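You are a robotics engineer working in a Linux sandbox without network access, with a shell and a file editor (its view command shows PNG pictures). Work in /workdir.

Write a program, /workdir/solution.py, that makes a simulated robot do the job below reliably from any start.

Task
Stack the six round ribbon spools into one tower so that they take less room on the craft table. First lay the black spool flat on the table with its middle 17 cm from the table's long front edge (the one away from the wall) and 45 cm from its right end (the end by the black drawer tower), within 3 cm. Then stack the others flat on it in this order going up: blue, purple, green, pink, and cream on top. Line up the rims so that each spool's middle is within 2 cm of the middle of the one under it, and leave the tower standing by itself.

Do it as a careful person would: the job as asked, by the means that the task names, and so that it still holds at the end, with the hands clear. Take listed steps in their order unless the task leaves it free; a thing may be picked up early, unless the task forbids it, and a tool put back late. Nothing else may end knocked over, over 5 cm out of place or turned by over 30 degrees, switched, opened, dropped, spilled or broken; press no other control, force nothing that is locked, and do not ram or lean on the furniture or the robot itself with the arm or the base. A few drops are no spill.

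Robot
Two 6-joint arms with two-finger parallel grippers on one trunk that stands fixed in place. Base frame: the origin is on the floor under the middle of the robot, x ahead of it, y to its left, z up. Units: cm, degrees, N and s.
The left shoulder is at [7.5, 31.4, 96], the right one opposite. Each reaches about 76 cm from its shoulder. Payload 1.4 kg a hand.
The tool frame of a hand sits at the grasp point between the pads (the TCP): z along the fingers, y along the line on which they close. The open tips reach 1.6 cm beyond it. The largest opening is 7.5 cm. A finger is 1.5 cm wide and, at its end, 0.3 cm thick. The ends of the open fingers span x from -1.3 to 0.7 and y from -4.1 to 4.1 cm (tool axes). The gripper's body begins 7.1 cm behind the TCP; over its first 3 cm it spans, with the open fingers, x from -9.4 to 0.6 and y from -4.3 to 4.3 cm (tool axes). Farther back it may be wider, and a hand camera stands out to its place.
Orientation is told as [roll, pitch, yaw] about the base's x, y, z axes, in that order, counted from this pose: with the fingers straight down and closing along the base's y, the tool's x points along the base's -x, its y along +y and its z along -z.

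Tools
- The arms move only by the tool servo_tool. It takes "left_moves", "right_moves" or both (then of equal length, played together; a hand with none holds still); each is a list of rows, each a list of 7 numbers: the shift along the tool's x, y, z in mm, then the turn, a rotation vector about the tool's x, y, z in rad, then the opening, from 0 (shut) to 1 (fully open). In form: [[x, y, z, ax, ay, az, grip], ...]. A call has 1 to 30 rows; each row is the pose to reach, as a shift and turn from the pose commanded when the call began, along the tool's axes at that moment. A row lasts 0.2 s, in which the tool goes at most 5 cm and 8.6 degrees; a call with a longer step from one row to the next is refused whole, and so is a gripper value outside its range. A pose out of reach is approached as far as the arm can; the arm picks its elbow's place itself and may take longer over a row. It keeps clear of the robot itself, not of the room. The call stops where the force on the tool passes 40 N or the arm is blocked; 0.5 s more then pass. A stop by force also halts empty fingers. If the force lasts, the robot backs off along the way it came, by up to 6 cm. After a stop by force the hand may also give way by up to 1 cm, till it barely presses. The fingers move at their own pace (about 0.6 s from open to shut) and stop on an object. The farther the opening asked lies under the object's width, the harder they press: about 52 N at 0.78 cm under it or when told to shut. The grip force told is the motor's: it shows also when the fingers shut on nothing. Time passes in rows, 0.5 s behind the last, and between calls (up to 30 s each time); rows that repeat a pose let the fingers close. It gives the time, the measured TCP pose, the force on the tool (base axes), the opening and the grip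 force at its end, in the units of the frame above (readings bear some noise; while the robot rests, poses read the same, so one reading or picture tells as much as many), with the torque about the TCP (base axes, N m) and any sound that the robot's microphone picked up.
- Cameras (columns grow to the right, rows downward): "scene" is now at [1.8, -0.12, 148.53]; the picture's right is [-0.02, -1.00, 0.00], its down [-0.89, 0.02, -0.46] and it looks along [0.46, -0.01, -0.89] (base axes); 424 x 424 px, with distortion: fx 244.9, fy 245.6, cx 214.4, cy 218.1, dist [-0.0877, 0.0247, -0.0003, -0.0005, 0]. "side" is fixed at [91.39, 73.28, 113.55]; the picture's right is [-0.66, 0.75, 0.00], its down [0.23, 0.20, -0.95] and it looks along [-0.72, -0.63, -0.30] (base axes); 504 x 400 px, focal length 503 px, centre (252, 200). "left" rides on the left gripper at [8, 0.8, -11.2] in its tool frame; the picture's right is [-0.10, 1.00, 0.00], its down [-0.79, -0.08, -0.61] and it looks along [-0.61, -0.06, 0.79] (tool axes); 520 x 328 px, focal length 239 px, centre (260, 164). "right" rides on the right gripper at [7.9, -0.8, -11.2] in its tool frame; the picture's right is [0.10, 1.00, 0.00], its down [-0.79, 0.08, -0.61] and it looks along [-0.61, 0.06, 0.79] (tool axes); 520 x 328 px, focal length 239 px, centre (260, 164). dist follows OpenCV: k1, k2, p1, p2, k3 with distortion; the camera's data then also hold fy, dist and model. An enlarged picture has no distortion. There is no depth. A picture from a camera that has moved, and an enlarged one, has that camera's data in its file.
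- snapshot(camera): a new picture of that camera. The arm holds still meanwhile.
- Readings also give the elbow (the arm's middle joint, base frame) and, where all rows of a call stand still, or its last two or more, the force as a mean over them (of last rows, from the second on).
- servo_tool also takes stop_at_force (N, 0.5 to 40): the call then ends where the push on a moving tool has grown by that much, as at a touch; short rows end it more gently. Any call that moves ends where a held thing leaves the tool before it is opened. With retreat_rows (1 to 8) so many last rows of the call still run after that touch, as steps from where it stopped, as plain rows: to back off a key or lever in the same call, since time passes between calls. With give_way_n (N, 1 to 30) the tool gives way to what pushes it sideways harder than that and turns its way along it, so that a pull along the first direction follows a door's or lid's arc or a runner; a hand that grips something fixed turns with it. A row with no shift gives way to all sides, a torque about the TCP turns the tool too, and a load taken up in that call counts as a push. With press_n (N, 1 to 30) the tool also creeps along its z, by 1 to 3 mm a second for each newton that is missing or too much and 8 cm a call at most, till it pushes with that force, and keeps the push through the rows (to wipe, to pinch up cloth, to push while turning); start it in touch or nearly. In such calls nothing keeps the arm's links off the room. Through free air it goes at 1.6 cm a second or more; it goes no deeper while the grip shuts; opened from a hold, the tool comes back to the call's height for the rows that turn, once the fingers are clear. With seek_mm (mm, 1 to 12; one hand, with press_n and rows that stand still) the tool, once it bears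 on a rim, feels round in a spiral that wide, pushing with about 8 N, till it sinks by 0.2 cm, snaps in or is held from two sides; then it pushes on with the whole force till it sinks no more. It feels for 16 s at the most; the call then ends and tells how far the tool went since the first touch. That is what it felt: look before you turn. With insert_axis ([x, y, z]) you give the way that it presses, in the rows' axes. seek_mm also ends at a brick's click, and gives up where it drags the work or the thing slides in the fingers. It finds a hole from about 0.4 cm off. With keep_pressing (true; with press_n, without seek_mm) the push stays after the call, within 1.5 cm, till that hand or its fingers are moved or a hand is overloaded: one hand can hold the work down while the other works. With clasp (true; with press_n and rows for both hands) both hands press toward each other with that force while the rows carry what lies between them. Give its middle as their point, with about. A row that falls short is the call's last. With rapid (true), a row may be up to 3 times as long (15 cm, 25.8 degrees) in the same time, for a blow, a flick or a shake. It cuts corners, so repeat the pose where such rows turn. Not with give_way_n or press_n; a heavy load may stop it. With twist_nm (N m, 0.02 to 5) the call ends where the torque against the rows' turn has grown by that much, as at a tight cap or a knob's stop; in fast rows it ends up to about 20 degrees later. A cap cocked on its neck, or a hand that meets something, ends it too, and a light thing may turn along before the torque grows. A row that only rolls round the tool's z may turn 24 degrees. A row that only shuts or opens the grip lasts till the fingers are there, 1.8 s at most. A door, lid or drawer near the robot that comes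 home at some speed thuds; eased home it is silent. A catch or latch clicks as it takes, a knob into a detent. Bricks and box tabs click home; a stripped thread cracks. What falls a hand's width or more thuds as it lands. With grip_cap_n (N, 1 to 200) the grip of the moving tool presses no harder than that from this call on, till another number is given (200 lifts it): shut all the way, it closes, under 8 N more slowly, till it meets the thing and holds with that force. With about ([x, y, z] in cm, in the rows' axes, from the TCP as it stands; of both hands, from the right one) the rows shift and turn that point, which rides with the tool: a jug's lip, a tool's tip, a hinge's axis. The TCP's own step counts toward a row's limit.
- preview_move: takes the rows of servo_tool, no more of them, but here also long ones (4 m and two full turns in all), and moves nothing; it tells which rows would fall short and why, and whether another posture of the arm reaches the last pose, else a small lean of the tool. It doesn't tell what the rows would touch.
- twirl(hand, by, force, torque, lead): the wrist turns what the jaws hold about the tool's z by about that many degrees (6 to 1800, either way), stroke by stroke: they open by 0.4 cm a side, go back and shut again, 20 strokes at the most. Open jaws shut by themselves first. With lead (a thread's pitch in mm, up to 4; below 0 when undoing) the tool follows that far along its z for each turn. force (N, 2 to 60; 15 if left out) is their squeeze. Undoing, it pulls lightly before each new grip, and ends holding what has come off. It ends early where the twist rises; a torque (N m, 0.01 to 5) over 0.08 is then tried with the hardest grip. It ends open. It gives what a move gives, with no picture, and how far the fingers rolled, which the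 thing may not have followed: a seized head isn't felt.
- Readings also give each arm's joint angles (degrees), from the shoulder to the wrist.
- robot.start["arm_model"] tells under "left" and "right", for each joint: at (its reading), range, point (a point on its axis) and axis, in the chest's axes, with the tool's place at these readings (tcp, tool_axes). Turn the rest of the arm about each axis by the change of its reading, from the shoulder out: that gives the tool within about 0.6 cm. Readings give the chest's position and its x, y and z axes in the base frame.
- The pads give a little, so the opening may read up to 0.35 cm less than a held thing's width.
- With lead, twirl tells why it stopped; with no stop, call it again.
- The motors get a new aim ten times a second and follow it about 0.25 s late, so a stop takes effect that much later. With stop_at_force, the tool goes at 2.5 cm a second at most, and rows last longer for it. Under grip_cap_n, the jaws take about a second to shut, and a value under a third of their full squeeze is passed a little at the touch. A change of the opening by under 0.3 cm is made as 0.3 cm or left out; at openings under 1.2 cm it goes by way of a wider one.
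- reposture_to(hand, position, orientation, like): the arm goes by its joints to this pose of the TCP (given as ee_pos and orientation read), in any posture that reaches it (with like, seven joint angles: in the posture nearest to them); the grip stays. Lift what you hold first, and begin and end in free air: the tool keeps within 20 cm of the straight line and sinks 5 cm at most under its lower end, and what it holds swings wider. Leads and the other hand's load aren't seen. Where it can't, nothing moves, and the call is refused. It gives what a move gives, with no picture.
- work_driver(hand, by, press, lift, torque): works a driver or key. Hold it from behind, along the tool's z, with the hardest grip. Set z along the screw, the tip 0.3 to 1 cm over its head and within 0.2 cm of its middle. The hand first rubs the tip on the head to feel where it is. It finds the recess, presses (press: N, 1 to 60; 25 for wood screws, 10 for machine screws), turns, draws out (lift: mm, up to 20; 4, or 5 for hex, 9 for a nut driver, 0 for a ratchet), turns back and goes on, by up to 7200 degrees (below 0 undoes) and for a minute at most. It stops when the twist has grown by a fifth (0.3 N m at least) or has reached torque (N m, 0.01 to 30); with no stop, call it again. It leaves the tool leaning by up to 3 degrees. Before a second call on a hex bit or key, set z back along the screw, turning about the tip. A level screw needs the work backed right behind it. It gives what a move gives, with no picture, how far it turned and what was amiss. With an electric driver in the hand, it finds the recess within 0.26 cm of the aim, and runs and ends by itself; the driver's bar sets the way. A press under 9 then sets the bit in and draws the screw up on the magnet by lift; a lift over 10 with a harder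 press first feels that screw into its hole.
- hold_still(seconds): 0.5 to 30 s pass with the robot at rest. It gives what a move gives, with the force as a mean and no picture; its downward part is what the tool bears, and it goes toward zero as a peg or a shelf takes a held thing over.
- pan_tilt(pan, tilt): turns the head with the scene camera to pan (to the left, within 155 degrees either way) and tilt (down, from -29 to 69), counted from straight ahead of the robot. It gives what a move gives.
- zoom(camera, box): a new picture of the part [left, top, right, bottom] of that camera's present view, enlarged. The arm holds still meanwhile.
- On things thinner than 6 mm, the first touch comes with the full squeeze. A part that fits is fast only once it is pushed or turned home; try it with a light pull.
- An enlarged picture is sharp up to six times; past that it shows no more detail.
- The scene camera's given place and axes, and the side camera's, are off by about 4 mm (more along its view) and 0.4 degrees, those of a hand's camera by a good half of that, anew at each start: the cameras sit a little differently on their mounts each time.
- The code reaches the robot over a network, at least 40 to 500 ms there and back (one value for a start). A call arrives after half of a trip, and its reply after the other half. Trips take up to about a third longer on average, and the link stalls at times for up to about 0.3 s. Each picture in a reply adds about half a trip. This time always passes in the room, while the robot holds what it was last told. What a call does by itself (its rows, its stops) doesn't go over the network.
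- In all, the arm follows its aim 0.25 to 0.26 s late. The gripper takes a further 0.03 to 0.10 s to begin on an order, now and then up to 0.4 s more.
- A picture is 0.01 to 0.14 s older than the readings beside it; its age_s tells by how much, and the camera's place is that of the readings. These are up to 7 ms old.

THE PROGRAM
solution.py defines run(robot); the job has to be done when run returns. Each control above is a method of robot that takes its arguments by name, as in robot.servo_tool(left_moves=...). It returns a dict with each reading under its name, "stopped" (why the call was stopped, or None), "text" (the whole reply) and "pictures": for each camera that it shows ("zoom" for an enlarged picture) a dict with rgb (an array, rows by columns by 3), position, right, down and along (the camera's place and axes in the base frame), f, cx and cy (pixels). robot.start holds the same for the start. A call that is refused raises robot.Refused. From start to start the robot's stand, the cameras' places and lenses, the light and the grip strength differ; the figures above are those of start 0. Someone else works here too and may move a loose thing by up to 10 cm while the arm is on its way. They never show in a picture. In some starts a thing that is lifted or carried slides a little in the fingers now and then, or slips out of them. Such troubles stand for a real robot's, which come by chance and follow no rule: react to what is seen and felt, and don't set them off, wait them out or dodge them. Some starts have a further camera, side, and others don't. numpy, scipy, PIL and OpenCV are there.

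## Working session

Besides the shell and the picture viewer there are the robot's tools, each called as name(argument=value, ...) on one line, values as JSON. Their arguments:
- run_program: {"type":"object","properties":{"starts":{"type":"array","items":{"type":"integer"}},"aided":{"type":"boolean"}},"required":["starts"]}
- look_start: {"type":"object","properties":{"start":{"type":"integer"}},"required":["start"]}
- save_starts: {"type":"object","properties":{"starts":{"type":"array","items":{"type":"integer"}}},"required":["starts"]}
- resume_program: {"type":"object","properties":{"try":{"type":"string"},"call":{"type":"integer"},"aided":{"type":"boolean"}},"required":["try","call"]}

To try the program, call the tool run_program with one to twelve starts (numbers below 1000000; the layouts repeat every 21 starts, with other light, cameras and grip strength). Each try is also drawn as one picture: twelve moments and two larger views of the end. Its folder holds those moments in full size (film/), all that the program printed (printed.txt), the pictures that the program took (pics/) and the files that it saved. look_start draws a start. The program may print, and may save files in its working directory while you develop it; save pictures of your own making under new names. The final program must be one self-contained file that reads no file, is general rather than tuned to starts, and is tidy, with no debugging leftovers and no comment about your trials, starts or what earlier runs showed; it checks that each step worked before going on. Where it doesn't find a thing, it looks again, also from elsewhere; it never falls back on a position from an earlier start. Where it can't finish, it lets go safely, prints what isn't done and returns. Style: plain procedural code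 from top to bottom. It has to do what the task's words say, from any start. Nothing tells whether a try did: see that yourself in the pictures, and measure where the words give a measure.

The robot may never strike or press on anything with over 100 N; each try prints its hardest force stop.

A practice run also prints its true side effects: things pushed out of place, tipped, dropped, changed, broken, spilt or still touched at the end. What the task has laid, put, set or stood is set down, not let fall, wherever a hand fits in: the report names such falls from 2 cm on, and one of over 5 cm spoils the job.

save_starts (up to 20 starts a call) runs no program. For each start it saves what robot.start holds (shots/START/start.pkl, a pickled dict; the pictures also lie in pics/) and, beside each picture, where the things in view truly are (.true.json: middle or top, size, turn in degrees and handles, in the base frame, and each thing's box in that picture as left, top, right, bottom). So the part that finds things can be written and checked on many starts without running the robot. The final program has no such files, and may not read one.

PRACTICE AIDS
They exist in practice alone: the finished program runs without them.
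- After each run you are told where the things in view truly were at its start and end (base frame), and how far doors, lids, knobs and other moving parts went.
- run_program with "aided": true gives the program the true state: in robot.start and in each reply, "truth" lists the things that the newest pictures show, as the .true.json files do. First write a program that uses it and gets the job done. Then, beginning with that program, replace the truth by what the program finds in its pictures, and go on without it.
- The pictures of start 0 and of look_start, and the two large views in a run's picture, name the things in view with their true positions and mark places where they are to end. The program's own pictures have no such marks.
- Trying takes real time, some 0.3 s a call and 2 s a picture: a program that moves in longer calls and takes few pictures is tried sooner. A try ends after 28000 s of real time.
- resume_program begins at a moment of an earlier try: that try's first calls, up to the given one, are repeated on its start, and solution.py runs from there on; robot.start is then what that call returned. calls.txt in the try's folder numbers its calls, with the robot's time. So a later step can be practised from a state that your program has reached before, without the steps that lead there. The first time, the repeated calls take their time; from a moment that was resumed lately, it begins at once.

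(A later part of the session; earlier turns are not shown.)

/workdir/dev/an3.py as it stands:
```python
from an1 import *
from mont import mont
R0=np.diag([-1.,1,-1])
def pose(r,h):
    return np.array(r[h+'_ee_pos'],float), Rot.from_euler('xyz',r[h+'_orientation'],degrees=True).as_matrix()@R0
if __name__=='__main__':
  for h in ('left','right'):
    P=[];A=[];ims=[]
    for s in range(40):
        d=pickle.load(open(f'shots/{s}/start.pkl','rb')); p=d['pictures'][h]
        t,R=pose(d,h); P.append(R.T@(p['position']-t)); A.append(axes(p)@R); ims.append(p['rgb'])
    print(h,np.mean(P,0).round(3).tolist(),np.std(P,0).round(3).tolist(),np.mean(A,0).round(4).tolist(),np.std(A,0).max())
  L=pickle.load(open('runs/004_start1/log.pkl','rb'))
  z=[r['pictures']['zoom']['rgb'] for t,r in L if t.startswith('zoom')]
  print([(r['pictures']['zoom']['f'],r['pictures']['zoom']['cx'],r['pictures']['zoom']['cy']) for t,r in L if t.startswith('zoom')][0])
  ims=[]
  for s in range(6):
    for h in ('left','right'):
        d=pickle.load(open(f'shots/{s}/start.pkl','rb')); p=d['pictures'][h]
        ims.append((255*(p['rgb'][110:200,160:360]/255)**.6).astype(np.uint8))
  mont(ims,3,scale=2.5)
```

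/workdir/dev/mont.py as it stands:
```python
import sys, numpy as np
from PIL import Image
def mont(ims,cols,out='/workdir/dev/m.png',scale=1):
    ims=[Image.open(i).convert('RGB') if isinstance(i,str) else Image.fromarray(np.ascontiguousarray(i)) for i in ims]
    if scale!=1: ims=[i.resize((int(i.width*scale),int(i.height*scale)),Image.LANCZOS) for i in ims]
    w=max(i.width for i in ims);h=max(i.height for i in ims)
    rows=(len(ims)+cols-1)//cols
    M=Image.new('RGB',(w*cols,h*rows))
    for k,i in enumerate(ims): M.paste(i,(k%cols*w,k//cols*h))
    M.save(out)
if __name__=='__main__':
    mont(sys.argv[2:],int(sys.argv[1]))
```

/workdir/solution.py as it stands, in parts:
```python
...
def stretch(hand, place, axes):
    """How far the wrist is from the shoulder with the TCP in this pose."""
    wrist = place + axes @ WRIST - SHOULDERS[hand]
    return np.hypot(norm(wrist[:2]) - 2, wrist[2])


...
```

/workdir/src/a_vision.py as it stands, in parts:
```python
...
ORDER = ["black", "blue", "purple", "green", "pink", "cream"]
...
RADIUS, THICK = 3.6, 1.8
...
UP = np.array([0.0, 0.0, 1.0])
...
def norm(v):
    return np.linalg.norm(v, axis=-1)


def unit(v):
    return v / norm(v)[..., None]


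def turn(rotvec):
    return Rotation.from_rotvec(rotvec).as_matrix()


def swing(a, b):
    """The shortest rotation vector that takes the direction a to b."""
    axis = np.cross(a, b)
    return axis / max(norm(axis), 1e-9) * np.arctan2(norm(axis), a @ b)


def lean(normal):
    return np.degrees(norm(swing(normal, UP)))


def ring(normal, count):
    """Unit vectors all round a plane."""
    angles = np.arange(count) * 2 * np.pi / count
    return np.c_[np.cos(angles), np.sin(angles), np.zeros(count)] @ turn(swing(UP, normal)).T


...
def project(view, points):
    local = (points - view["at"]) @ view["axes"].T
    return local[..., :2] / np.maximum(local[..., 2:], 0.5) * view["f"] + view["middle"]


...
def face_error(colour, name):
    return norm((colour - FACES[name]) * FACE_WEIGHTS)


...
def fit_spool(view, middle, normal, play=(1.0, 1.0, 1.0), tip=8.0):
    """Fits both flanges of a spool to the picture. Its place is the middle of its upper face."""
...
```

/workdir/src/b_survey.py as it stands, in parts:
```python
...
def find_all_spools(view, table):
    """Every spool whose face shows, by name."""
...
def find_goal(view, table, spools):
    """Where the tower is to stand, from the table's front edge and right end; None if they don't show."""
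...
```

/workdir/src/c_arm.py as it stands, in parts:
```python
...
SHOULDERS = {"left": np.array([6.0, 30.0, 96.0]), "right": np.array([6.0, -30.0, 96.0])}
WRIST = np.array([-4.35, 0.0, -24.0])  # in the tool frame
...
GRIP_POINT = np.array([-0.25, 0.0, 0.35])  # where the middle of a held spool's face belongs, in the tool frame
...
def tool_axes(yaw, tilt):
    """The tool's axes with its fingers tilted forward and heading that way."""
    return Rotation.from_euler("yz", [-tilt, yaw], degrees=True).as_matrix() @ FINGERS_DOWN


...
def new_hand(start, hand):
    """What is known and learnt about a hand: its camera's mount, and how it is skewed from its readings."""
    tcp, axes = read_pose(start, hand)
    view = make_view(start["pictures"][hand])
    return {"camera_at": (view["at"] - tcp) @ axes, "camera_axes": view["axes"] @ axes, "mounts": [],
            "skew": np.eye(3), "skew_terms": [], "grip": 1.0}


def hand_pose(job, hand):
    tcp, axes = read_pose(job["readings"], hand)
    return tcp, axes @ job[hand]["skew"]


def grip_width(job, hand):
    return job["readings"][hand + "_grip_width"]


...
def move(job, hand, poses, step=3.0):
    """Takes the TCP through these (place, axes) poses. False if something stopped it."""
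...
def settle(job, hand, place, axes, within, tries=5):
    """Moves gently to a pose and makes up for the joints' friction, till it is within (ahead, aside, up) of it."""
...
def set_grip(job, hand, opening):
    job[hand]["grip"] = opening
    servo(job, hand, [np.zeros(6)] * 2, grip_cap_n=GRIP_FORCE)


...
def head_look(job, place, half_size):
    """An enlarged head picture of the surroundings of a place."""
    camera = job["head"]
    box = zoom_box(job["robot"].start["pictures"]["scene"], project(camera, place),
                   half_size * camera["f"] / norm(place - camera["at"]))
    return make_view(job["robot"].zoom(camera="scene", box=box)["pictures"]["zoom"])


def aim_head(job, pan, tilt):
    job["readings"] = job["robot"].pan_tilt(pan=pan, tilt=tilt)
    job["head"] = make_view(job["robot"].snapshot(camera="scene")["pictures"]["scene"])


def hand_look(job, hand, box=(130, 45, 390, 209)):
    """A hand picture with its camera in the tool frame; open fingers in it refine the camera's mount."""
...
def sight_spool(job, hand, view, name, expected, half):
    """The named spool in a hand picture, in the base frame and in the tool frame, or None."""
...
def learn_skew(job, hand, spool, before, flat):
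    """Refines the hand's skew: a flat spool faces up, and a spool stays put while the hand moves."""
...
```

```bash
cd /workdir; cat src/c_arm.py src/d_job.py dev/harness.py dev/build.sh
```

```text
# ---------------------------------------------------------------- moving and looking

SHOULDERS = {"left": np.array([6.0, 30.0, 96.0]), "right": np.array([6.0, -30.0, 96.0])}
WRIST = np.array([-4.35, 0.0, -24.0])  # in the tool frame
FINGERS_DOWN = np.diag([-1.0, 1.0, -1.0])
GRIP_POINT = np.array([-0.25, 0.0, 0.35])  # where the middle of a held spool's face belongs, in the tool frame
GRIP_FORCE = 25


def tool_axes(yaw, tilt):
    """The tool's axes with its fingers tilted forward and heading that way."""
    return Rotation.from_euler("yz", [-tilt, yaw], degrees=True).as_matrix() @ FINGERS_DOWN


def read_pose(readings, hand):
    axes = Rotation.from_euler("xyz", readings[hand + "_orientation"], degrees=True).as_matrix() @ FINGERS_DOWN
    return np.array(readings[hand + "_ee_pos"], float), axes


def new_hand(start, hand):
    """What is known and learnt about a hand: its camera's mount, and how it is skewed from its readings."""
    tcp, axes = read_pose(start, hand)
    view = make_view(start["pictures"][hand])
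    return {"camera_at": (view["at"] - tcp) @ axes, "camera_axes": view["axes"] @ axes, "mounts": [],
            "skew": np.eye(3), "skew_terms": [], "grip": 1.0}


def hand_pose(job, hand):
    tcp, axes = read_pose(job["readings"], hand)
    return tcp, axes @ job[hand]["skew"]


def grip_width(job, hand):
    return job["readings"][hand + "_grip_width"]


def servo(job, hand, rows, **options):
    rows = [[*map(float, row), job[hand]["grip"]] for row in rows]
    job["readings"] = job["robot"].servo_tool(**{hand + "_moves": rows}, **options)
    return not job["readings"]["stopped"]


def move(job, hand, poses, step=3.0):
    """Takes the TCP through these (place, axes) poses. False if something stopped it."""
    while poses:
        tcp, read_axes = read_pose(job["readings"], hand)
        axes = read_axes @ job[hand]["skew"]
        rows = [np.zeros(6)]
        while poses and len(rows) <= 30:
            aim = np.r_[(poses[0][0] - tcp) @ read_axes * 10,
                        job[hand]["skew"] @ Rotation.from_matrix(axes.T @ poses[0][1]).as_rotvec()]
            gap = aim - rows[-1]
            count = max(int(np.ceil(max(norm(gap[:3]) / (10 * step), norm(gap[3:]) / 0.11))), 1)
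            rows += list(rows[-1] + gap * np.arange(1, count + 1)[:, None] / count)
            if len(rows) <= 31:
                poses = poses[1:]
        if not servo(job, hand, rows[1:31]):
            return False
    return True


def settle(job, hand, place, axes, within, tries=5):
    """Moves gently to a pose and makes up for the joints' friction, till it is within (ahead, aside, up) of it."""
    aside = axes[:, 1]
    frame = np.array([np.cross(aside, UP), aside, UP])
    for _ in range(tries):
        if not move(job, hand, [(place, axes)], step=1.0):
            return False
        if np.all(abs(frame @ (hand_pose(job, hand)[0] - place)) <= within):
            break
    return True


def set_grip(job, hand, opening):
    job[hand]["grip"] = opening
    servo(job, hand, [np.zeros(6)] * 2, grip_cap_n=GRIP_FORCE)


def park(job, hand):
    """Lifts the hand and takes it aside, out of the head's view of the table."""
    side = np.sign(SHOULDERS[hand][1])
    place = np.array([29.0, 46.0 * side, 100.0])
    tcp, axes = hand_pose(job, hand)
    if norm(tcp - place) > 3:
        inward = unit((SHOULDERS[hand] - tcp) * [1, 1, 0])
        rise = max(job["table"] + 18 - tcp[2], 0)
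        back = min(0.4 * rise, max(norm((SHOULDERS[hand] - tcp)[:2]) - 36, 0))
        move(job, hand, [(tcp + rise * UP + back * inward, axes), (place, tool_axes(35 * side, 15))], step=4.0)


def zoom_box(picture, middle, half_width):
    height, width = picture["rgb"].shape[:2]
    half = np.minimum(half_width, width / 2) * np.array([1, height / width])
    middle = np.clip(middle, half, [width, height] - half)
    return [int(round(v)) for v in (*(middle - half), *(middle + half))]


def head_look(job, place, half_size):
    """An enlarged head picture of the surroundings of a place."""
    camera = job["head"]
    box = zoom_box(job["robot"].start["pictures"]["scene"], project(camera, place),
                   half_size * camera["f"] / norm(place - camera["at"]))
    return make_view(job["robot"].zoom(camera="scene", box=box)["pictures"]["zoom"])


def aim_head(job, pan, tilt):
    job["readings"] = job["robot"].pan_tilt(pan=pan, tilt=tilt)
    job["head"] = make_view(job["robot"].snapshot(camera="scene")["pictures"]["scene"])


def hand_look(job, hand, box=(130, 45, 390, 209)):
    """A hand picture with its camera in the tool frame; open fingers in it refine the camera's mount."""
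    state, width = job[hand], grip_width(job, hand)
    view = make_view(job["robot"].zoom(camera=hand, box=list(box))["pictures"]["zoom"])
    u, _, vt = np.linalg.svd(view["axes"].T @ state["camera_axes"])
    view["read_axes"] = u @ vt
    view["tcp"] = view["at"] - view["read_axes"] @ state["camera_at"]
    view["at"], view["axes"] = state["camera_at"], state["camera_axes"]
    if state["grip"] == 1 and len(state["mounts"]) < 15:
        state["mounts"].append(fit_mount(view, width))
    if state["mounts"]:
        best = max(quality for _, quality in state["mounts"])
        view["at"] = view["at"] + np.median([shift for shift, quality in state["mounts"] if quality > best - 0.1], axis=0)
    mask_fingers(view, width)
    return view


def in_base(job, hand, view):
    """The same hand picture with its camera in the base frame."""
    axes = view["read_axes"] @ job[hand]["skew"]
    return {**view, "at": view["tcp"] + axes @ view["at"], "axes": view["axes"] @ axes.T}


def sight_spool(job, hand, view, name, expected, half):
    """The named spool in a hand picture, in the base frame and in the tool frame, or None."""
    spool = find_spool(in_base(job, hand, view), name, expected["top"], expected["normal"], half)
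    if spool:
        axes = view["read_axes"] @ job[hand]["skew"]
        spool.update(tcp=view["tcp"], read_axes=view["read_axes"],
                     tool_top=(spool["top"] - view["tcp"]) @ axes, tool_normal=spool["normal"] @ axes)
    return spool


def learn_skew(job, hand, spool, before, flat):
    """Refines the hand's skew: a flat spool faces up, and a spool stays put while the hand moves."""
    def terms(sighting, vector):
        return sighting["read_axes"] @ vector, sighting["read_axes"] @ np.cross(np.eye(3), vector).T

    state = job[hand]
    if flat:
        normal, slopes = terms(spool, spool["tool_normal"])
        state["skew_terms"].append((slopes / 0.015, (UP - normal) / 0.015))
    if before and norm(spool["top"] - before["top"]) < 1.2:
        (now, now_slopes), (then, then_slopes) = terms(spool, spool["tool_top"]), terms(before, before["tool_top"])
        state["skew_terms"].append(((now_slopes - then_slopes)[:2] / 0.1,
                                    (before["tcp"] + then - spool["tcp"] - now)[:2] / 0.1))
    slopes, errors = zip((np.eye(3) / 0.06, np.zeros(3)), *state["skew_terms"][-14:])
    state["skew"] = turn(np.linalg.lstsq(np.vstack(slopes), np.concatenate(errors), rcond=None)[0])
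    axes = spool["read_axes"] @ state["skew"]
    spool.update(top=spool["tcp"] + axes @ spool["tool_top"], normal=axes @ spool["tool_normal"])


# ---------------------------------------------------------------- picking and placing

APPROACH = [(6.5, 7.0), (3.6, 2.6), (2.8, 0.1), (0.0, 0.0)]  # behind and above the spool's face


def stretch(hand, place, axes):
    """How far the wrist is from the shoulder with the TCP in this pose."""
    wrist = place + axes @ WRIST - SHOULDERS[hand]
    return np.hypot(norm(wrist[:2]) - 2, wrist[2])


def heading(hand, place):
    return np.degrees(np.arctan2(*(place - SHOULDERS[hand])[1::-1]))


def grasp_pose(spool, yaw, tilt, behind=0.0, above=0.0):
    level = turn(swing(UP, spool["normal"]))
    axes = level @ tool_axes(yaw, tilt)
    offset = level @ turn(np.radians(yaw) * UP) @ [-behind, 0, above]
    return spool["top"] + offset - axes @ GRIP_POINT, axes


def pick(job, hand, name, spool, yaw, tilt):
    flat = lean(spool["normal"]) < 5
    place, axes = grasp_pose(spool, yaw, tilt, *APPROACH[0])
    if not move(job, hand, [(np.r_[place[:2], max(place[2], job["table"] + 16)], axes), (place, axes)]):
        return None
    before = None
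    for stage, (behind, above) in enumerate(APPROACH[1:] + APPROACH[-1:] * 3):
        view = hand_look(job, hand, (100, 0, 420, 202) if stage == 0 else (130, 45, 390, 209))
        spool = sight_spool(job, hand, view, name, spool, (3, 3, 2) if stage == 0 else (1.5, 1.5, 1))
        if not spool:
            return None
        learn_skew(job, hand, spool, before if stage < 3 else None, flat)
        before = spool
        place, axes = grasp_pose(spool, yaw, tilt, behind, above)
        error = (spool["tool_top"] - GRIP_POINT) @ hand_pose(job, hand)[1].T
        if stage >= 3 and norm(error[:2]) < 0.4 and abs(error[2]) < 0.3:
            break
        if not settle(job, hand, place, axes, [(0.5, 0.2, 0.4), (0.4, 0.08, 0.2), (0.25, 0.15, 0.2)][min(stage, 2)]):
            return None
    else:
        return None
    set_grip(job, hand, 0.0)
    return spool if 6.4 < grip_width(job, hand) < 7.4 else None


def sight_held(job, hand, name, held, view):
    axes = view["read_axes"] @ job[hand]["skew"]
    expected = {"top": view["tcp"] + axes @ held["tool_top"], "normal": axes @ held["tool_normal"]}
    return sight_spool(job, hand, view, name, expected, (1.5, 1.5, 1))


def held_pose(held, yaw, tilt, top):
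    """The hand's pose that puts the held spool's face level at this place."""
    axes = tool_axes(yaw, tilt)
    axes = turn(swing(axes @ held["tool_normal"], UP)) @ axes
    return top - axes @ held["tool_top"], axes


def put(job, hand, name, held, base, under, yaw, tilt):
    tcp, axes = hand_pose(job, hand)
    place, level = held_pose(held, yaw, tilt, base + (THICK + 3.5) * UP)
    move(job, hand, [(np.r_[tcp[:2], max(place[2], tcp[2] + 3.5)], axes), (place, level)], step=2.0)
    view = hand_look(job, hand, (100, 0, 420, 202))
    held = sight_held(job, hand, name, held, view)
    if not held:
        return False
    if under:
        spokes = held["tool_top"] + (RADIUS + 0.15) * ring(held["tool_normal"], 36)
        outline = project(view, np.vstack([spokes, spokes - THICK * held["tool_normal"]]))
        cv2.fillConvexPoly(view["free"], cv2.convexHull(outline.round().astype(np.int32)), 0)
        lower = sight_spool(job, hand, view, under, {"top": base, "normal": UP}, (2, 2, 1))
        if lower:
            base = lower["top"]
    settle(job, hand, *held_pose(held, yaw, tilt, base + (THICK + 0.9) * UP), (0.2, 0.15, 0.4))
    settle(job, hand, *held_pose(held, yaw, tilt, base + (THICK - 0.1) * UP), (0.4, 0.3, 0.2), tries=2)
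    set_grip(job, hand, 1.0)
    tcp, axes = hand_pose(job, hand)
    move(job, hand, [(tcp - 4 * axes[:, 2], axes)], step=1.0)
    return True


def run(robot):
    job = {"robot": robot, "readings": robot.start, "table": 75.0}
    for hand in SHOULDERS:
        job[hand] = new_hand(robot.start, hand)
        park(job, hand)
    aim_head(job, -2, 58)
    goal = None
    for k, name in enumerate(ORDER):
        view = head_look(job, np.array([48.0, -2.0, 75.0]), 50)
        spools = find_all_spools(view, job["table"])
        goal = find_goal(view, job["table"], spools) if goal is None else goal
        spool = find_spool(head_look(job, spools[name]["top"], 13), name, spools[name]["top"])
        base = goal
        if k:
            base = find_spool(head_look(job, goal + k * THICK * UP, 13), ORDER[k - 1], goal + k * THICK * UP)["top"]
        plans = []
        for hand in SHOULDERS:
            for tilt in range(20, 41, 2):
                if max(stretch(hand, p, tool_axes(heading(hand, p), tilt)) for p in (spool["top"], base + 5 * UP)) < 48.5:
                    plans.append((tilt, hand))
        tilt, hand = min(plans)
        held = pick(job, hand, name, spool, heading(hand, spool["top"]), tilt)
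        if held:
            put(job, hand, name, held, base + held["top"] - spool["top"], ORDER[k - 1] if k else None, heading(hand, base), tilt)
        else:
            set_grip(job, hand, 1.0)
        park(job, hand)
    view = head_look(job, goal, 20)


# ======== practice harness ========
import traceback as _tb, json as _json
np.set_printoptions(precision=2, suppress=True, linewidth=220)
_F=open('trace.txt','w'); _N=[0]; _T=[0.0]
def _w(*a): print(*a,file=_F); _F.flush()
class _R:
    def __init__(s,r): s._r=r; s.start=r.start; s.Refused=r.Refused
    def __getattr__(s,n):
        f=getattr(s._r,n)
        def g(**k):
            r=f(**k); _N[0]+=1; _T[0]=r.get('time',_T[0])
            if n=='servo_tool':
                h='left' if 'left_moves' in k else 'right'; rows=k[h+'_moves']
                _w(f"  #{_N[0]} {_T[0]} {h[0]} n={len(rows)} last={np.array(rows[-1][:3])/10} g={rows[-1][6]} pos={r[h+'_ee_pos']} ori={r[h+'_orientation']} F={r[h+'_contact_force']} w={r[h+'_grip_width']} gf={r[h+'_grasp_force']} q4={r[h+'_joint angles'][3]}", r['stopped'] or '',
                   [l for l in r['text'].split('\n') if not l.startswith(('time','left_','right_','chest','head','left joints','right joints','truth'))] or '')
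            else:
                _w(f"  #{_N[0]} {n} {k}")
                if isinstance(r.get('truth'),list): _w('     truth',[(t['centre'],t['tilt']) for t in r['truth'] if t['name']=='ribbon spool'])
            return r
        return g
def _short(v):
        if 'robot' in v: return 'job'
        if 'free' in v: return 'view'
        if 'top' in v: return f"<top {v['top']} lean {lean(v['normal']):.1f}"+(f" q {v['quality']:.2f}" if 'quality' in v else '')+(f" tool {v['tool_top']} n {v['tool_normal']}" if 'tool_top' in v else '')+(f" col {v['colour']}" if 'colour' in v and _COL else '')+'>'
        return '{'+', '.join(f'{k}:{_short(x)}' for k,x in v.items())+'}'
    if isinstance(v,np.ndarray): return str(v) if v.ndim==1 else 'R'
    if isinstance(v,(tuple,list)): return '('+', '.join(_short(x) for x in v)+')'
    if isinstance(v,(float,np.floating)): return f'{v:.2f}'
    return str(v)
_COL=False
def _wrap(n,pre,args=True):
    f=globals()[n]
    def g(*a,**k):
        s=', '.join(_short(x) for x in a if _short(x) not in('job','view')) if args else ''
        if pre: _w(f'>{n}({s})')
        r=f(*a,**k)
        _w(f'<{n}' if pre else f' {n}({s})','=',_short(r),*([np.degrees(Rotation.from_matrix(a[0][a[1]]['skew']).as_rotvec())] if n=='learn_skew' else []))
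        return r
    globals()[n]=g
for _n in ('pick','put','transfer','survey'):
    if _n in globals(): _wrap(_n,True)
for _n in ('sight_spool','learn_skew','fit_mount','find_all_spools','find_goal','close_look','free_spots'):
    if _n in globals(): _wrap(_n,False,False)
for _n in ('settle','plan_transfer','next_step'):
    if _n in globals(): _wrap(_n,False,_n=='settle')
_run=run
def run(robot):
    try: _run(_R(robot))
    except Exception: _w(_tb.format_exc()); raise
#!/bin/sh
cd /workdir; cat src/a_vision.py src/b_survey.py src/c_arm.py src/d_job.py > solution.py
[ "$1" = final ] || cat dev/harness.py $1 >> solution.py
python3 -m py_compile solution.py && rm -rf __pycache__
```

```bash
cd /workdir; ls runs/006_start0 runs/006_start0/pics; cat runs/006_start0/calls.txt | tail -15; cat runs/006_start0/printed.txt | tail -5
```

```text
runs/006_start0:
calls.txt
film
film.png
pics
printed.txt
solution.py
trace.txt

runs/006_start0/pics:
000_left.json
000_left.png
000_right.json
000_right.png
000_scene.json
000_scene.png
000_side.json
000_side.png
005_scene.json
005_scene.png
006_zoom.json
006_zoom.png
007_zoom.json
007_zoom.png
010_zoom.json
010_zoom.png
012_zoom.json
012_zoom.png
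014_zoom.json
014_zoom.png
018_zoom.json
018_zoom.png
021_zoom.json
021_zoom.png
030_zoom.json
030_zoom.png
031_zoom.json
031_zoom.png
032_zoom.json
032_zoom.png
035_zoom.json
035_zoom.png
037_zoom.json
037_zoom.png
039_zoom.json
039_zoom.png
043_zoom.json
043_zoom.png
046_zoom.json
046_zoom.png
056_zoom.json
056_zoom.png
057_zoom.json
057_zoom.png
058_zoom.json
058_zoom.png
061_zoom.json
061_zoom.png
064_zoom.json
064_zoom.png
066_zoom.json
066_zoom.png
070_zoom.json
070_zoom.png
071_zoom.json
071_zoom.png
072_zoom.json
072_zoom.png
47 56.8 s zoom
48 57.8 s zoom
49 58.0 s zoom
50 61.6 s servo_tool
51 61.7 s zoom
52 63.7 s servo_tool
53 64.6 s servo_tool
54 64.7 s zoom
55 66.0 s servo_tool
56 66.2 s zoom
57 67.3 s servo_tool
58 70.9 s servo_tool
59 71.0 s zoom
60 72.1 s zoom
61 72.4 s zoom
         ~~~~^^^^^^^^^^^
  File "solution.py", line 546, in run
    base = find_spool(head_look(job, goal + k * THICK * UP, 13), ORDER[k - 1], goal + k * THICK * UP)["top"]
           ~~~~~~~~~~~~~~~~~~~~~~~~~~~~~~~~~~~~~~~~~~~~~~~~~~~~~~~~~~~~~~~~~~~~~~~~~~~~~~~~~~~~~~~~~~^^^^^^^
TypeError: 'NoneType' object is not subscriptable
```

```bash
cd /workdir; python3 dev/mont.py 3 runs/006_start0/pics/0{58,61,64,66,71,72}_zoom.png
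```

```text
(no output)
```

View /workdir/dev/m.png

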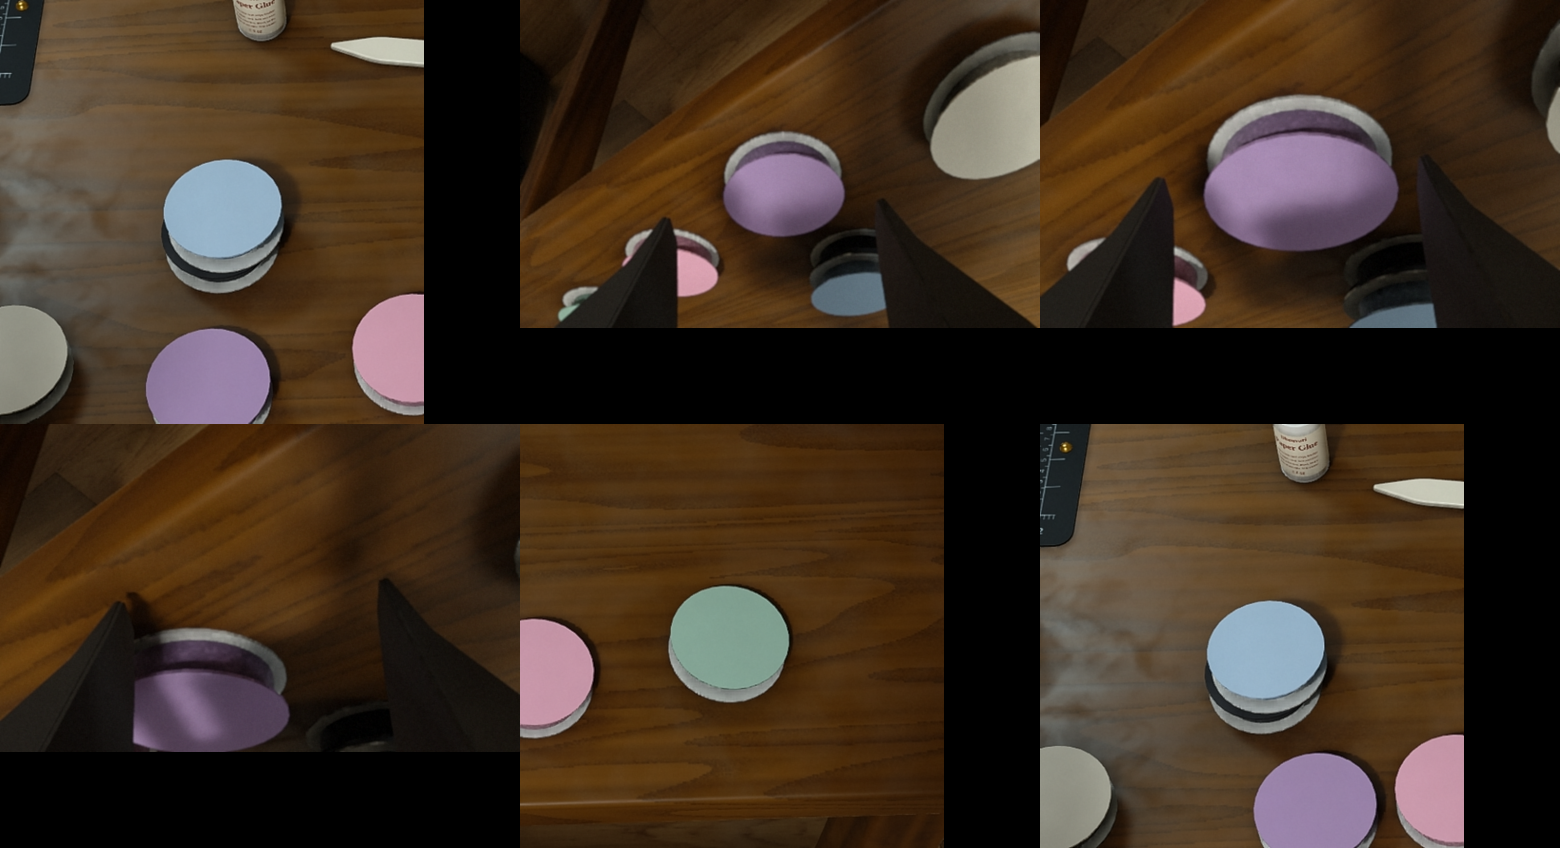

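```bash
cd /workdir; python3 dev/mont.py 3 runs/006_start0/pics/0{14,18,21,39,43,46}_zoom.png
```

```text
(no output)
```

View /workdir/dev/m.png

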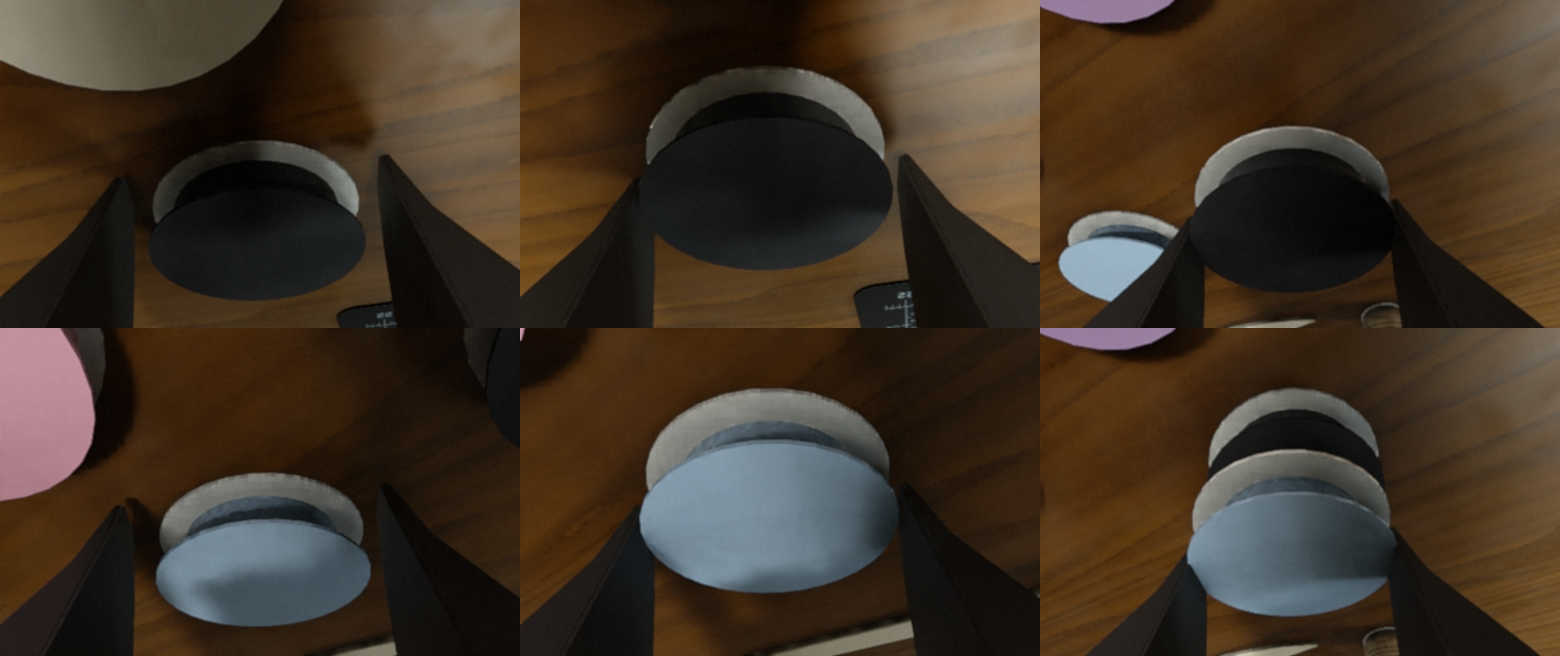

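```bash
cd /workdir; python3 - <<'E'
import pickle,json
s=pickle.load(open('shots/0/start.pkl','rb'))
m=s['arm_model']['left']
print(json.dumps(m,default=lambda x:x.tolist())[:2000])
print(s['left_joint angles'], s['left_ee_pos'], s['left_orientation'])
print(s.keys())
E
cat dev/t2.py; ls runs/005_start0 runs/005_start0/pics
```

```text
{"at": [-42.54, 3.31, 0.0, 91.83, 84.25, 90.6, -42.38], "range": [[-148.0, 173.0], [-88.0, 118.0], [0.0, 0.0], [2.0, 175.0], [-88.0, 88.0], [2.0, 178.0], [-118.0, 118.0]], "point": [[6.0, 30.0, -4.09], [7.48, 31.35, 0.0], [7.48, 31.35, 0.0], [8.6, 32.38, 26.36], [26.97, 49.24, 30.14], [29.94, 51.97, 22.78], [27.03, 49.35, 19.21]], "axis": [[0.0, 0.0, -1.0], [-0.6761, 0.7368, 0.0], [0.0, 0.0, 0.0], [-0.6761, 0.7368, 0.0], [-0.6761, 0.7368, 0.0], [0.7368, 0.676, 0.0107], [-0.0008, -0.0149, 0.9999]], "slides": [false, false, false, false, false, false, false], "tcp": [22.64, 49.53, 6.11], "tool_axes": [[-1.0, -0.0028, -0.0008], [-0.0028, 0.9999, 0.0149], [0.0008, 0.0149, -0.9999]]}
[-42.5, 3.3, 0.0, 91.8, 84.3, 90.6, -42.4] [22.64, 49.53, 102.11] [0.9, 0.0, 0.1]
dict_keys(['stopped', 'text', 'time', 'left_ee_pos', 'left_orientation', 'left_contact_force', 'left_ft_torque', 'left_grip_width', 'left_grasp_force', 'left_joint angles', 'left_elbow', 'right_ee_pos', 'right_orientation', 'right_contact_force', 'right_ft_torque', 'right_grip_width', 'right_grasp_force', 'right_joint angles', 'right_elbow', 'chest position', 'chest axes', 'head pan, tilt', 'pictures', 'arm_model'])
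import sys,pickle,time
exec(open('src/a_vision.py').read()+open('src/b_survey.py').read())
from an3 import pose,S,mont
np.set_printoptions(precision=2, suppress=True, linewidth=200)
OFFS=[[0,0],[-5,-5],[0,-5]]
for s in range(12):
    L=dict(pickle.load(open(f'runs/005_start{s}/log.pkl','rb'))); v=make_view(L['zs']['pictures']['zoom']); t0=time.time()
    sp=find_all_spools(v,75); t1=time.time(); off=np.array(OFFS[s%3])
    for f in sp.values(): f['top']=v['at']+(f['top']-v['at'])*(76.8-v['at'][2])/(f['top'][2]-v['at'][2])
    e=np.array([f['top']-[*(S[n]+off),76.8] for n,f in sp.items()])
    g=find_goal(v,75,sp)
    print(s,len(sp),'mean',e.mean(0)[:2],'q %.2f'%min(f['quality'] for f in sp.values()),'goal',g[:2]-off-[50,12],'rel',g[:2]-off-[50,12]-e.mean(0)[:2])
runs/005_start0:
calls.txt
film
film.png
log.pkl
pics
printed.txt
solution.py

runs/005_start0/pics:
000_left.json
000_left.png
000_right.json
000_right.png
000_scene.json
000_scene.png
000_side.json
000_side.png
005_zoom.json
005_zoom.png
006_left.json
006_left.png
007_right.json
007_right.png
```

```bash
cd /workdir; cp src/d_job.py dev/d_job_proto.py; cat > src/d_job.py <<'E'


# ---------------------------------------------------------------- planning a transfer

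# The hand's stations on its way to a grasp and to a release: how far behind and above the spool.
APPROACH = [(6.5, 7.0), (3.6, 2.6), (2.8, 0.1), (0.0, 0.0)]
LOWERING = [(0.0, 4.3), (0.0, 1.0), (0.0, 0.0)]

# Half of the open gripper with its camera, as balls in the tool frame: x, y, z, radius.
GRIPPER = np.array([[-0.9, 3.95, 1.2, 0.35], [0.4, 3.95, 1.3, 0.35], [-1.8, 4.2, -1.0, 0.5], [0.1, 4.2, -1.0, 0.5],
                    [-3.3, 4.6, -3.5, 0.9], [-0.3, 4.6, -3.5, 0.9], [-5.0, 4.6, -6.0, 1.3], [-0.6, 4.6, -6.0, 1.3],
                    [-8.0, 2.5, -8.5, 1.8], [3.5, 0.8, -11.5, 2.5], [8.5, 0.8, -12.0, 2.8], [-4.3, 0.0, -16.0, 5.0]])


def apart(a, b):
    return norm((a - b)[..., :2])


def heading(hand, place):
    return np.degrees(np.arctan2(*(place - SHOULDERS[hand])[1::-1]))


def highest_point(spool):
    return spool["top"][2] + RADIUS * norm(spool["normal"][:2])


def grasp_pose(spool, yaw, tilt, behind=0.0, above=0.0):
    level = turn(swing(UP, spool["normal"]))
    axes = level @ tool_axes(yaw, tilt)
    offset = level @ turn(np.radians(yaw) * UP) @ [-behind, 0, above]
    return spool["top"] + offset - axes @ GRIP_POINT, axes


def clearances(job, name, poses):
    """The gaps between the parts of the gripper in these poses and the table or the other spools."""
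    balls = np.vstack([GRIPPER, GRIPPER * [1, -1, 1, 1]])
    middles = np.array([place + balls[:, :3] @ axes.T for place, axes in poses])
    gaps = middles[..., 2] - job["table"]
    for other, spool in job["spools"].items():
        if other != name:
            gaps = np.minimum(gaps, np.maximum(apart(middles, spool["top"]) - RADIUS, middles[..., 2] - highest_point(spool)))
    return (gaps - balls[:, 3]).min(0)


def best_yaw(job, hand, name, spool, tilt, stations, failed=()):
    """The cost of the best heading for the hand at a spool, and that heading."""
    options = [(np.inf, 0.0)]
    for offset in range(-45, 46, 15):
        yaw = heading(hand, spool["top"]) + offset
        poses = [grasp_pose(spool, yaw, tilt, *station) for station in stations]
        reach = max(stretch(hand, *pose) for pose in poses)
        if reach > REACH:
            continue
        gaps = clearances(job, name, poses)
        if gaps.min() > -0.3:
            again = sum(plan["hand"] == hand and abs(plan["pick_yaw"] - yaw) < 8 for plan in failed)
            cost = (np.maximum(1.2 - gaps, 0) ** 2).sum() + (offset / 35) ** 2 + 0.3 * max(reach - 47, 0) ** 2 + 0.5 * again
            options.append((cost, yaw))
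    return min(options)


def plan_transfer(job, name, spool, top):
    """The hand, tilt and headings that best take a spool to where its face is at top; None if there are none."""
    failed = [plan for plan in job["failed"] if plan["name"] == name]
    plans = []
    for hand in SHOULDERS:
        for tilt in range(4, 41, 4):
            put_cost, put_yaw = best_yaw(job, hand, name, {"top": top, "normal": UP}, tilt, LOWERING)
            if put_cost < np.inf:
                pick_cost, pick_yaw = best_yaw(job, hand, name, spool, tilt, APPROACH, failed)
                plans.append({"name": name, "top": top, "hand": hand, "tilt": tilt, "pick_yaw": pick_yaw,
                              "put_yaw": put_yaw, "cost": pick_cost + put_cost + ((tilt - 22) / 12) ** 2})
    return min([plan for plan in plans if plan["cost"] < np.inf], key=lambda plan: plan["cost"], default=None)


# ---------------------------------------------------------------- picking and placing

def holding(job, hand):
    return job[hand]["grip"] == 0 and 6.2 < grip_width(job, hand) < 7.4


def pick(job, plan):
    """Steers the open fingers round the spool and shuts them. Gives the spool as held, or None."""
    hand, name, spool = plan["hand"], plan["name"], job["spools"][plan["name"]]
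    flat = lean(spool["normal"]) == 0
    place, axes = grasp_pose(spool, plan["pick_yaw"], plan["tilt"], *APPROACH[0])
    above = within_reach(hand, np.r_[place[:2], max(place[2], job["table"] + 16)], axes)
    if not move(job, hand, [(above, axes), (place, axes)]):
        return None
    before = None
    for stage, station in enumerate(APPROACH[1:] + APPROACH[-1:] * 3):
        view = hand_look(job, hand, WIDE if stage == 0 else CLOSE)
        spool = sight_spool(job, hand, view, name, spool, (3, 3, 2.5) if stage == 0 else (1.5, 1.5, 1))
        if not spool:
            return None
        learn_skew(job, hand, spool, before if stage < 3 else None, flat)
        before = spool
        error = (spool["tool_top"] - GRIP_POINT) @ hand_pose(job, hand)[1].T
        if stage >= 3 and norm(error[:2]) < 0.4 and abs(error[2]) < 0.3:
            set_grip(job, hand, 0.0)
            return spool if holding(job, hand) else None
        place, axes = grasp_pose(spool, plan["pick_yaw"], plan["tilt"], *station)
        if not settle(job, hand, place, axes, [(0.5, 0.2, 0.4), (0.4, 0.08, 0.2), (0.25, 0.15, 0.2)][min(stage, 2)]):
            return None
    return None


def sight_held(job, hand, name, held, view):
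    axes = view["read_axes"] @ job[hand]["skew"]
    expected = {"top": view["tcp"] + axes @ held["tool_top"], "normal": axes @ held["tool_normal"]}
    return sight_spool(job, hand, view, name, expected, (1.5, 1.5, 1))


def mask_held(view, held):
    rim = held["tool_top"] + (RADIUS + 0.15) * ring(held["tool_normal"], 36)
    outline = project(view, np.vstack([rim, rim - THICK * held["tool_normal"]]))
    cv2.fillConvexPoly(view["free"], cv2.convexHull(outline.round().astype(np.int32)), 0)


def held_pose(held, plan, top):
    """The hand's pose that has the held spool as level as it can, with its face at this place."""
    axes = tool_axes(plan["put_yaw"], plan["tilt"])
    levelling = swing(axes @ held["tool_normal"], UP)
    axes = turn(levelling * min(np.radians(12) / max(norm(levelling), 1e-9), 1)) @ axes
    sag = RADIUS * norm((axes @ held["tool_normal"])[:2])
    return top + sag * UP - axes @ held["tool_top"], axes


def carry(job, hand, name, place, axes):
    """Lifts the held spool over all others and brings the hand to a pose."""
    tcp, held_axes = hand_pose(job, hand)
    highest = max(highest_point(spool) for other, spool in job["spools"].items() if other != name)
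    height = max(place[2], tcp[2] + 3, highest + THICK + 3.5)
    poses = [(tcp + 2 * UP, held_axes), (within_reach(hand, np.r_[tcp[:2], height], held_axes), held_axes),
             (within_reach(hand, np.r_[place[:2], height], axes), axes), (place, axes)]
    return move(job, hand, poses, step=2.0) and holding(job, hand)


def put(job, plan, held, top):
    """Brings the held spool down on the table, or on the spool that the plan names. True once it rests there."""
    hand, name = plan["hand"], plan["name"]
    hover = held_pose(held, plan, top + LOWERING[0][1] * UP)
    if not (carry(job, hand, name, *hover) and settle(job, hand, *hover, (0.8, 0.8, 0.5))):
        return False
    view = hand_look(job, hand, WIDE)
    held = sight_held(job, hand, name, held, view)
    if not held:
        return False
    if plan["under"]:
        mask_held(view, held)
        under = sight_spool(job, hand, view, plan["under"], {"top": top - THICK * UP, "normal": UP}, (2, 2, 1), tip=1.5)
        if not under:
            return False
        top = under["top"] + THICK * UP
    if not settle(job, hand, *held_pose(held, plan, top + LOWERING[1][1] * UP), (0.2, 0.15, 0.4)):
        return False
    held = sight_held(job, hand, name, held, hand_look(job, hand, CLOSE))
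    if not held:
        return False
    place, axes = held_pose(held, plan, top - 0.1 * UP)
    return settle(job, hand, place, axes, (0.4, 0.3, 0.2), tries=2) and hand_pose(job, hand)[0][2] < place[2] + 1


def transfer(job, plan):
    """Picks a spool, sets it down and parks the hand. A spool that can't be set down goes back to its place."""
    hand, name = plan["hand"], plan["name"]
    held = pick(job, plan)
    if held:
        grasp = hand_pose(job, hand)
        head_to_hand = held["top"] - job["spools"][name]["top"]
        if not put(job, plan, held, plan["top"] + np.clip(head_to_hand, -1.5, 1.5)) and holding(job, hand):
            if carry(job, hand, name, grasp[0] + UP, grasp[1]):
                settle(job, hand, *grasp, (0.4, 0.3, 0.3), tries=2)
    else:
        job["failed"].append(plan)
    let_go(job, hand)
    del job["spools"][name]


# ---------------------------------------------------------------- the job

def on_ray(job, place, height):
    """The point at this height that the head sees in the same direction as place."""
    at = job["head"]["at"]
    return at + (place - at) * (height - at[2]) / (place[2] - at[2])


def close_look(job, name, rough):
    view = head_look(job, rough["top"], 13)
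    spool = fit_spool(view, rough["top"], rough["normal"], (3, 3, 3))
    spool = fit_spool(view, spool["top"], spool["normal"], (3, 3, 3))
    return spool if spool["quality"] > 0.6 and face_error(spool["colour"], name) < 0.33 else None


def survey(job):
    """Brings the spools' places up to date. Hidden ones keep their last places."""
    view = head_look(job, np.array([48.0, -2.0, job["table"]]), 50)
    seen = {}
    for name, rough in find_all_spools(view, job["table"]).items():
        known = job["spools"].get(name)
        if known and norm(on_ray(job, rough["top"], known["top"][2]) - known["top"]) < 0.5:
            seen[name] = known
        elif spool := close_look(job, name, rough):
            seen[name] = spool
    hidden = {name: spool for name, spool in job["spools"].items() if name not in seen}
    for spool in seen.values():
        if 0 < lean(spool["normal"]) < 5:
            floor = max([job["table"]] + [other["top"][2] for other in hidden.values() if apart(other["top"], spool["top"]) < 5])
            spool.update(top=on_ray(job, spool["top"], floor + THICK), normal=UP)
    job["spools"].update(seen)
    if job["goal"] is None:
        job["goal"] = find_goal(view, job["table"], seen)


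def tower_tops(job):
    """The table's place for the tower, and the faces of the spools that lie on it as they should."""
    tops = [job["goal"]]
    for name in ORDER:
        spool = job["spools"].get(name)
        if not spool or lean(spool["normal"]) > 0 or apart(spool["top"], tops[-1]) > 1.2 or abs(spool["top"][2] - tops[-1][2] - THICK) > 1:
            break
        tops.append(spool["top"])
    return tops


def next_step(job):
    tops = tower_tops(job)
    count = len(tops) - 1
    if count == len(ORDER) or ORDER[count] not in job["spools"]:
        return None
    name = ORDER[count]
    plan = plan_transfer(job, name, job["spools"][name], tops[-1] + THICK * UP)
    return plan and {**plan, "under": ORDER[count - 1] if count else None}


def run(robot):
    job = {"robot": robot, "readings": robot.start, "table": 75.0, "goal": None, "spools": {}, "failed": []}
    for hand in SHOULDERS:
        job[hand] = new_hand(robot.start, hand)
        park(job, hand)
    aim_head(job, -2, 58)
    for _ in range(12):
        survey(job)
        plan = next_step(job)
        if not plan:
            break
        transfer(job, plan)
    if len(tower_tops(job)) <= len(ORDER):
        print("Not stacked:", ", ".join(ORDER[len(tower_tops(job)) - 1:]))
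E
python3 - <<'E'
import re
p='/workdir/src/c_arm.py'; s=open(p).read()
s=s.replace('''GRIP_FORCE = 25
''','''GRIP_FORCE = 25
REACH = 50.0  # from the shoulder to the wrist
WIDE, CLOSE = (100, 0, 420, 202), (130, 45, 390, 209)  # parts of a hand camera's view
''')
old=s[s.index('def park('):s.index('def zoom_box')]
new='''def stretch(hand, place, axes):
    """How far the wrist is from the shoulder with the TCP in this pose."""
    wrist = place + axes @ WRIST - SHOULDERS[hand]
    return np.hypot(norm(wrist[:2]) - 2, wrist[2])


def within_reach(hand, place, axes):
    """The place, drawn in toward the shoulder as far as the arm needs."""
    inward = unit((SHOULDERS[hand] - place) * [1, 1, 0])
    steps = [step for step in np.arange(0, 15, 0.5) if stretch(hand, place + step * inward, axes) < REACH]
    return place + min(steps, default=0) * inward


def park(job, hand):
    """Lifts the hand and takes it aside, out of the head's view of the table."""
    side = np.sign(SHOULDERS[hand][1])
    place = np.array([29.0, 46.0 * side, 100.0])
    tcp, axes = hand_pose(job, hand)
    if norm(tcp - place) > 3:
        risen = within_reach(hand, np.r_[tcp[:2], max(tcp[2], job["table"] + 17)], axes)
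        move(job, hand, [(risen, axes), (place, tool_axes(35 * side, 15))], step=4.0)


def let_go(job, hand):
    """Opens the hand, draws the fingers straight out and parks it."""
    if job[hand]["grip"] < 1:
        set_grip(job, hand, 1.0)
    tcp, axes = hand_pose(job, hand)
    move(job, hand, [(tcp - 4 * axes[:, 2], axes)], step=1.0)
    park(job, hand)


'''
s=s.replace(old,new)
s=s.replace('def hand_look(job, hand, box=(130, 45, 390, 209)):','def hand_look(job, hand, box):')
s=s.replace('def sight_spool(job, hand, view, name, expected, half):','def sight_spool(job, hand, view, name, expected, half, tip=8.0):')
s=s.replace('expected["normal"], half)','expected["normal"], half, tip)')
open(p,'w').write(s)
E
dev/build.sh
```

```text
(no output)
```

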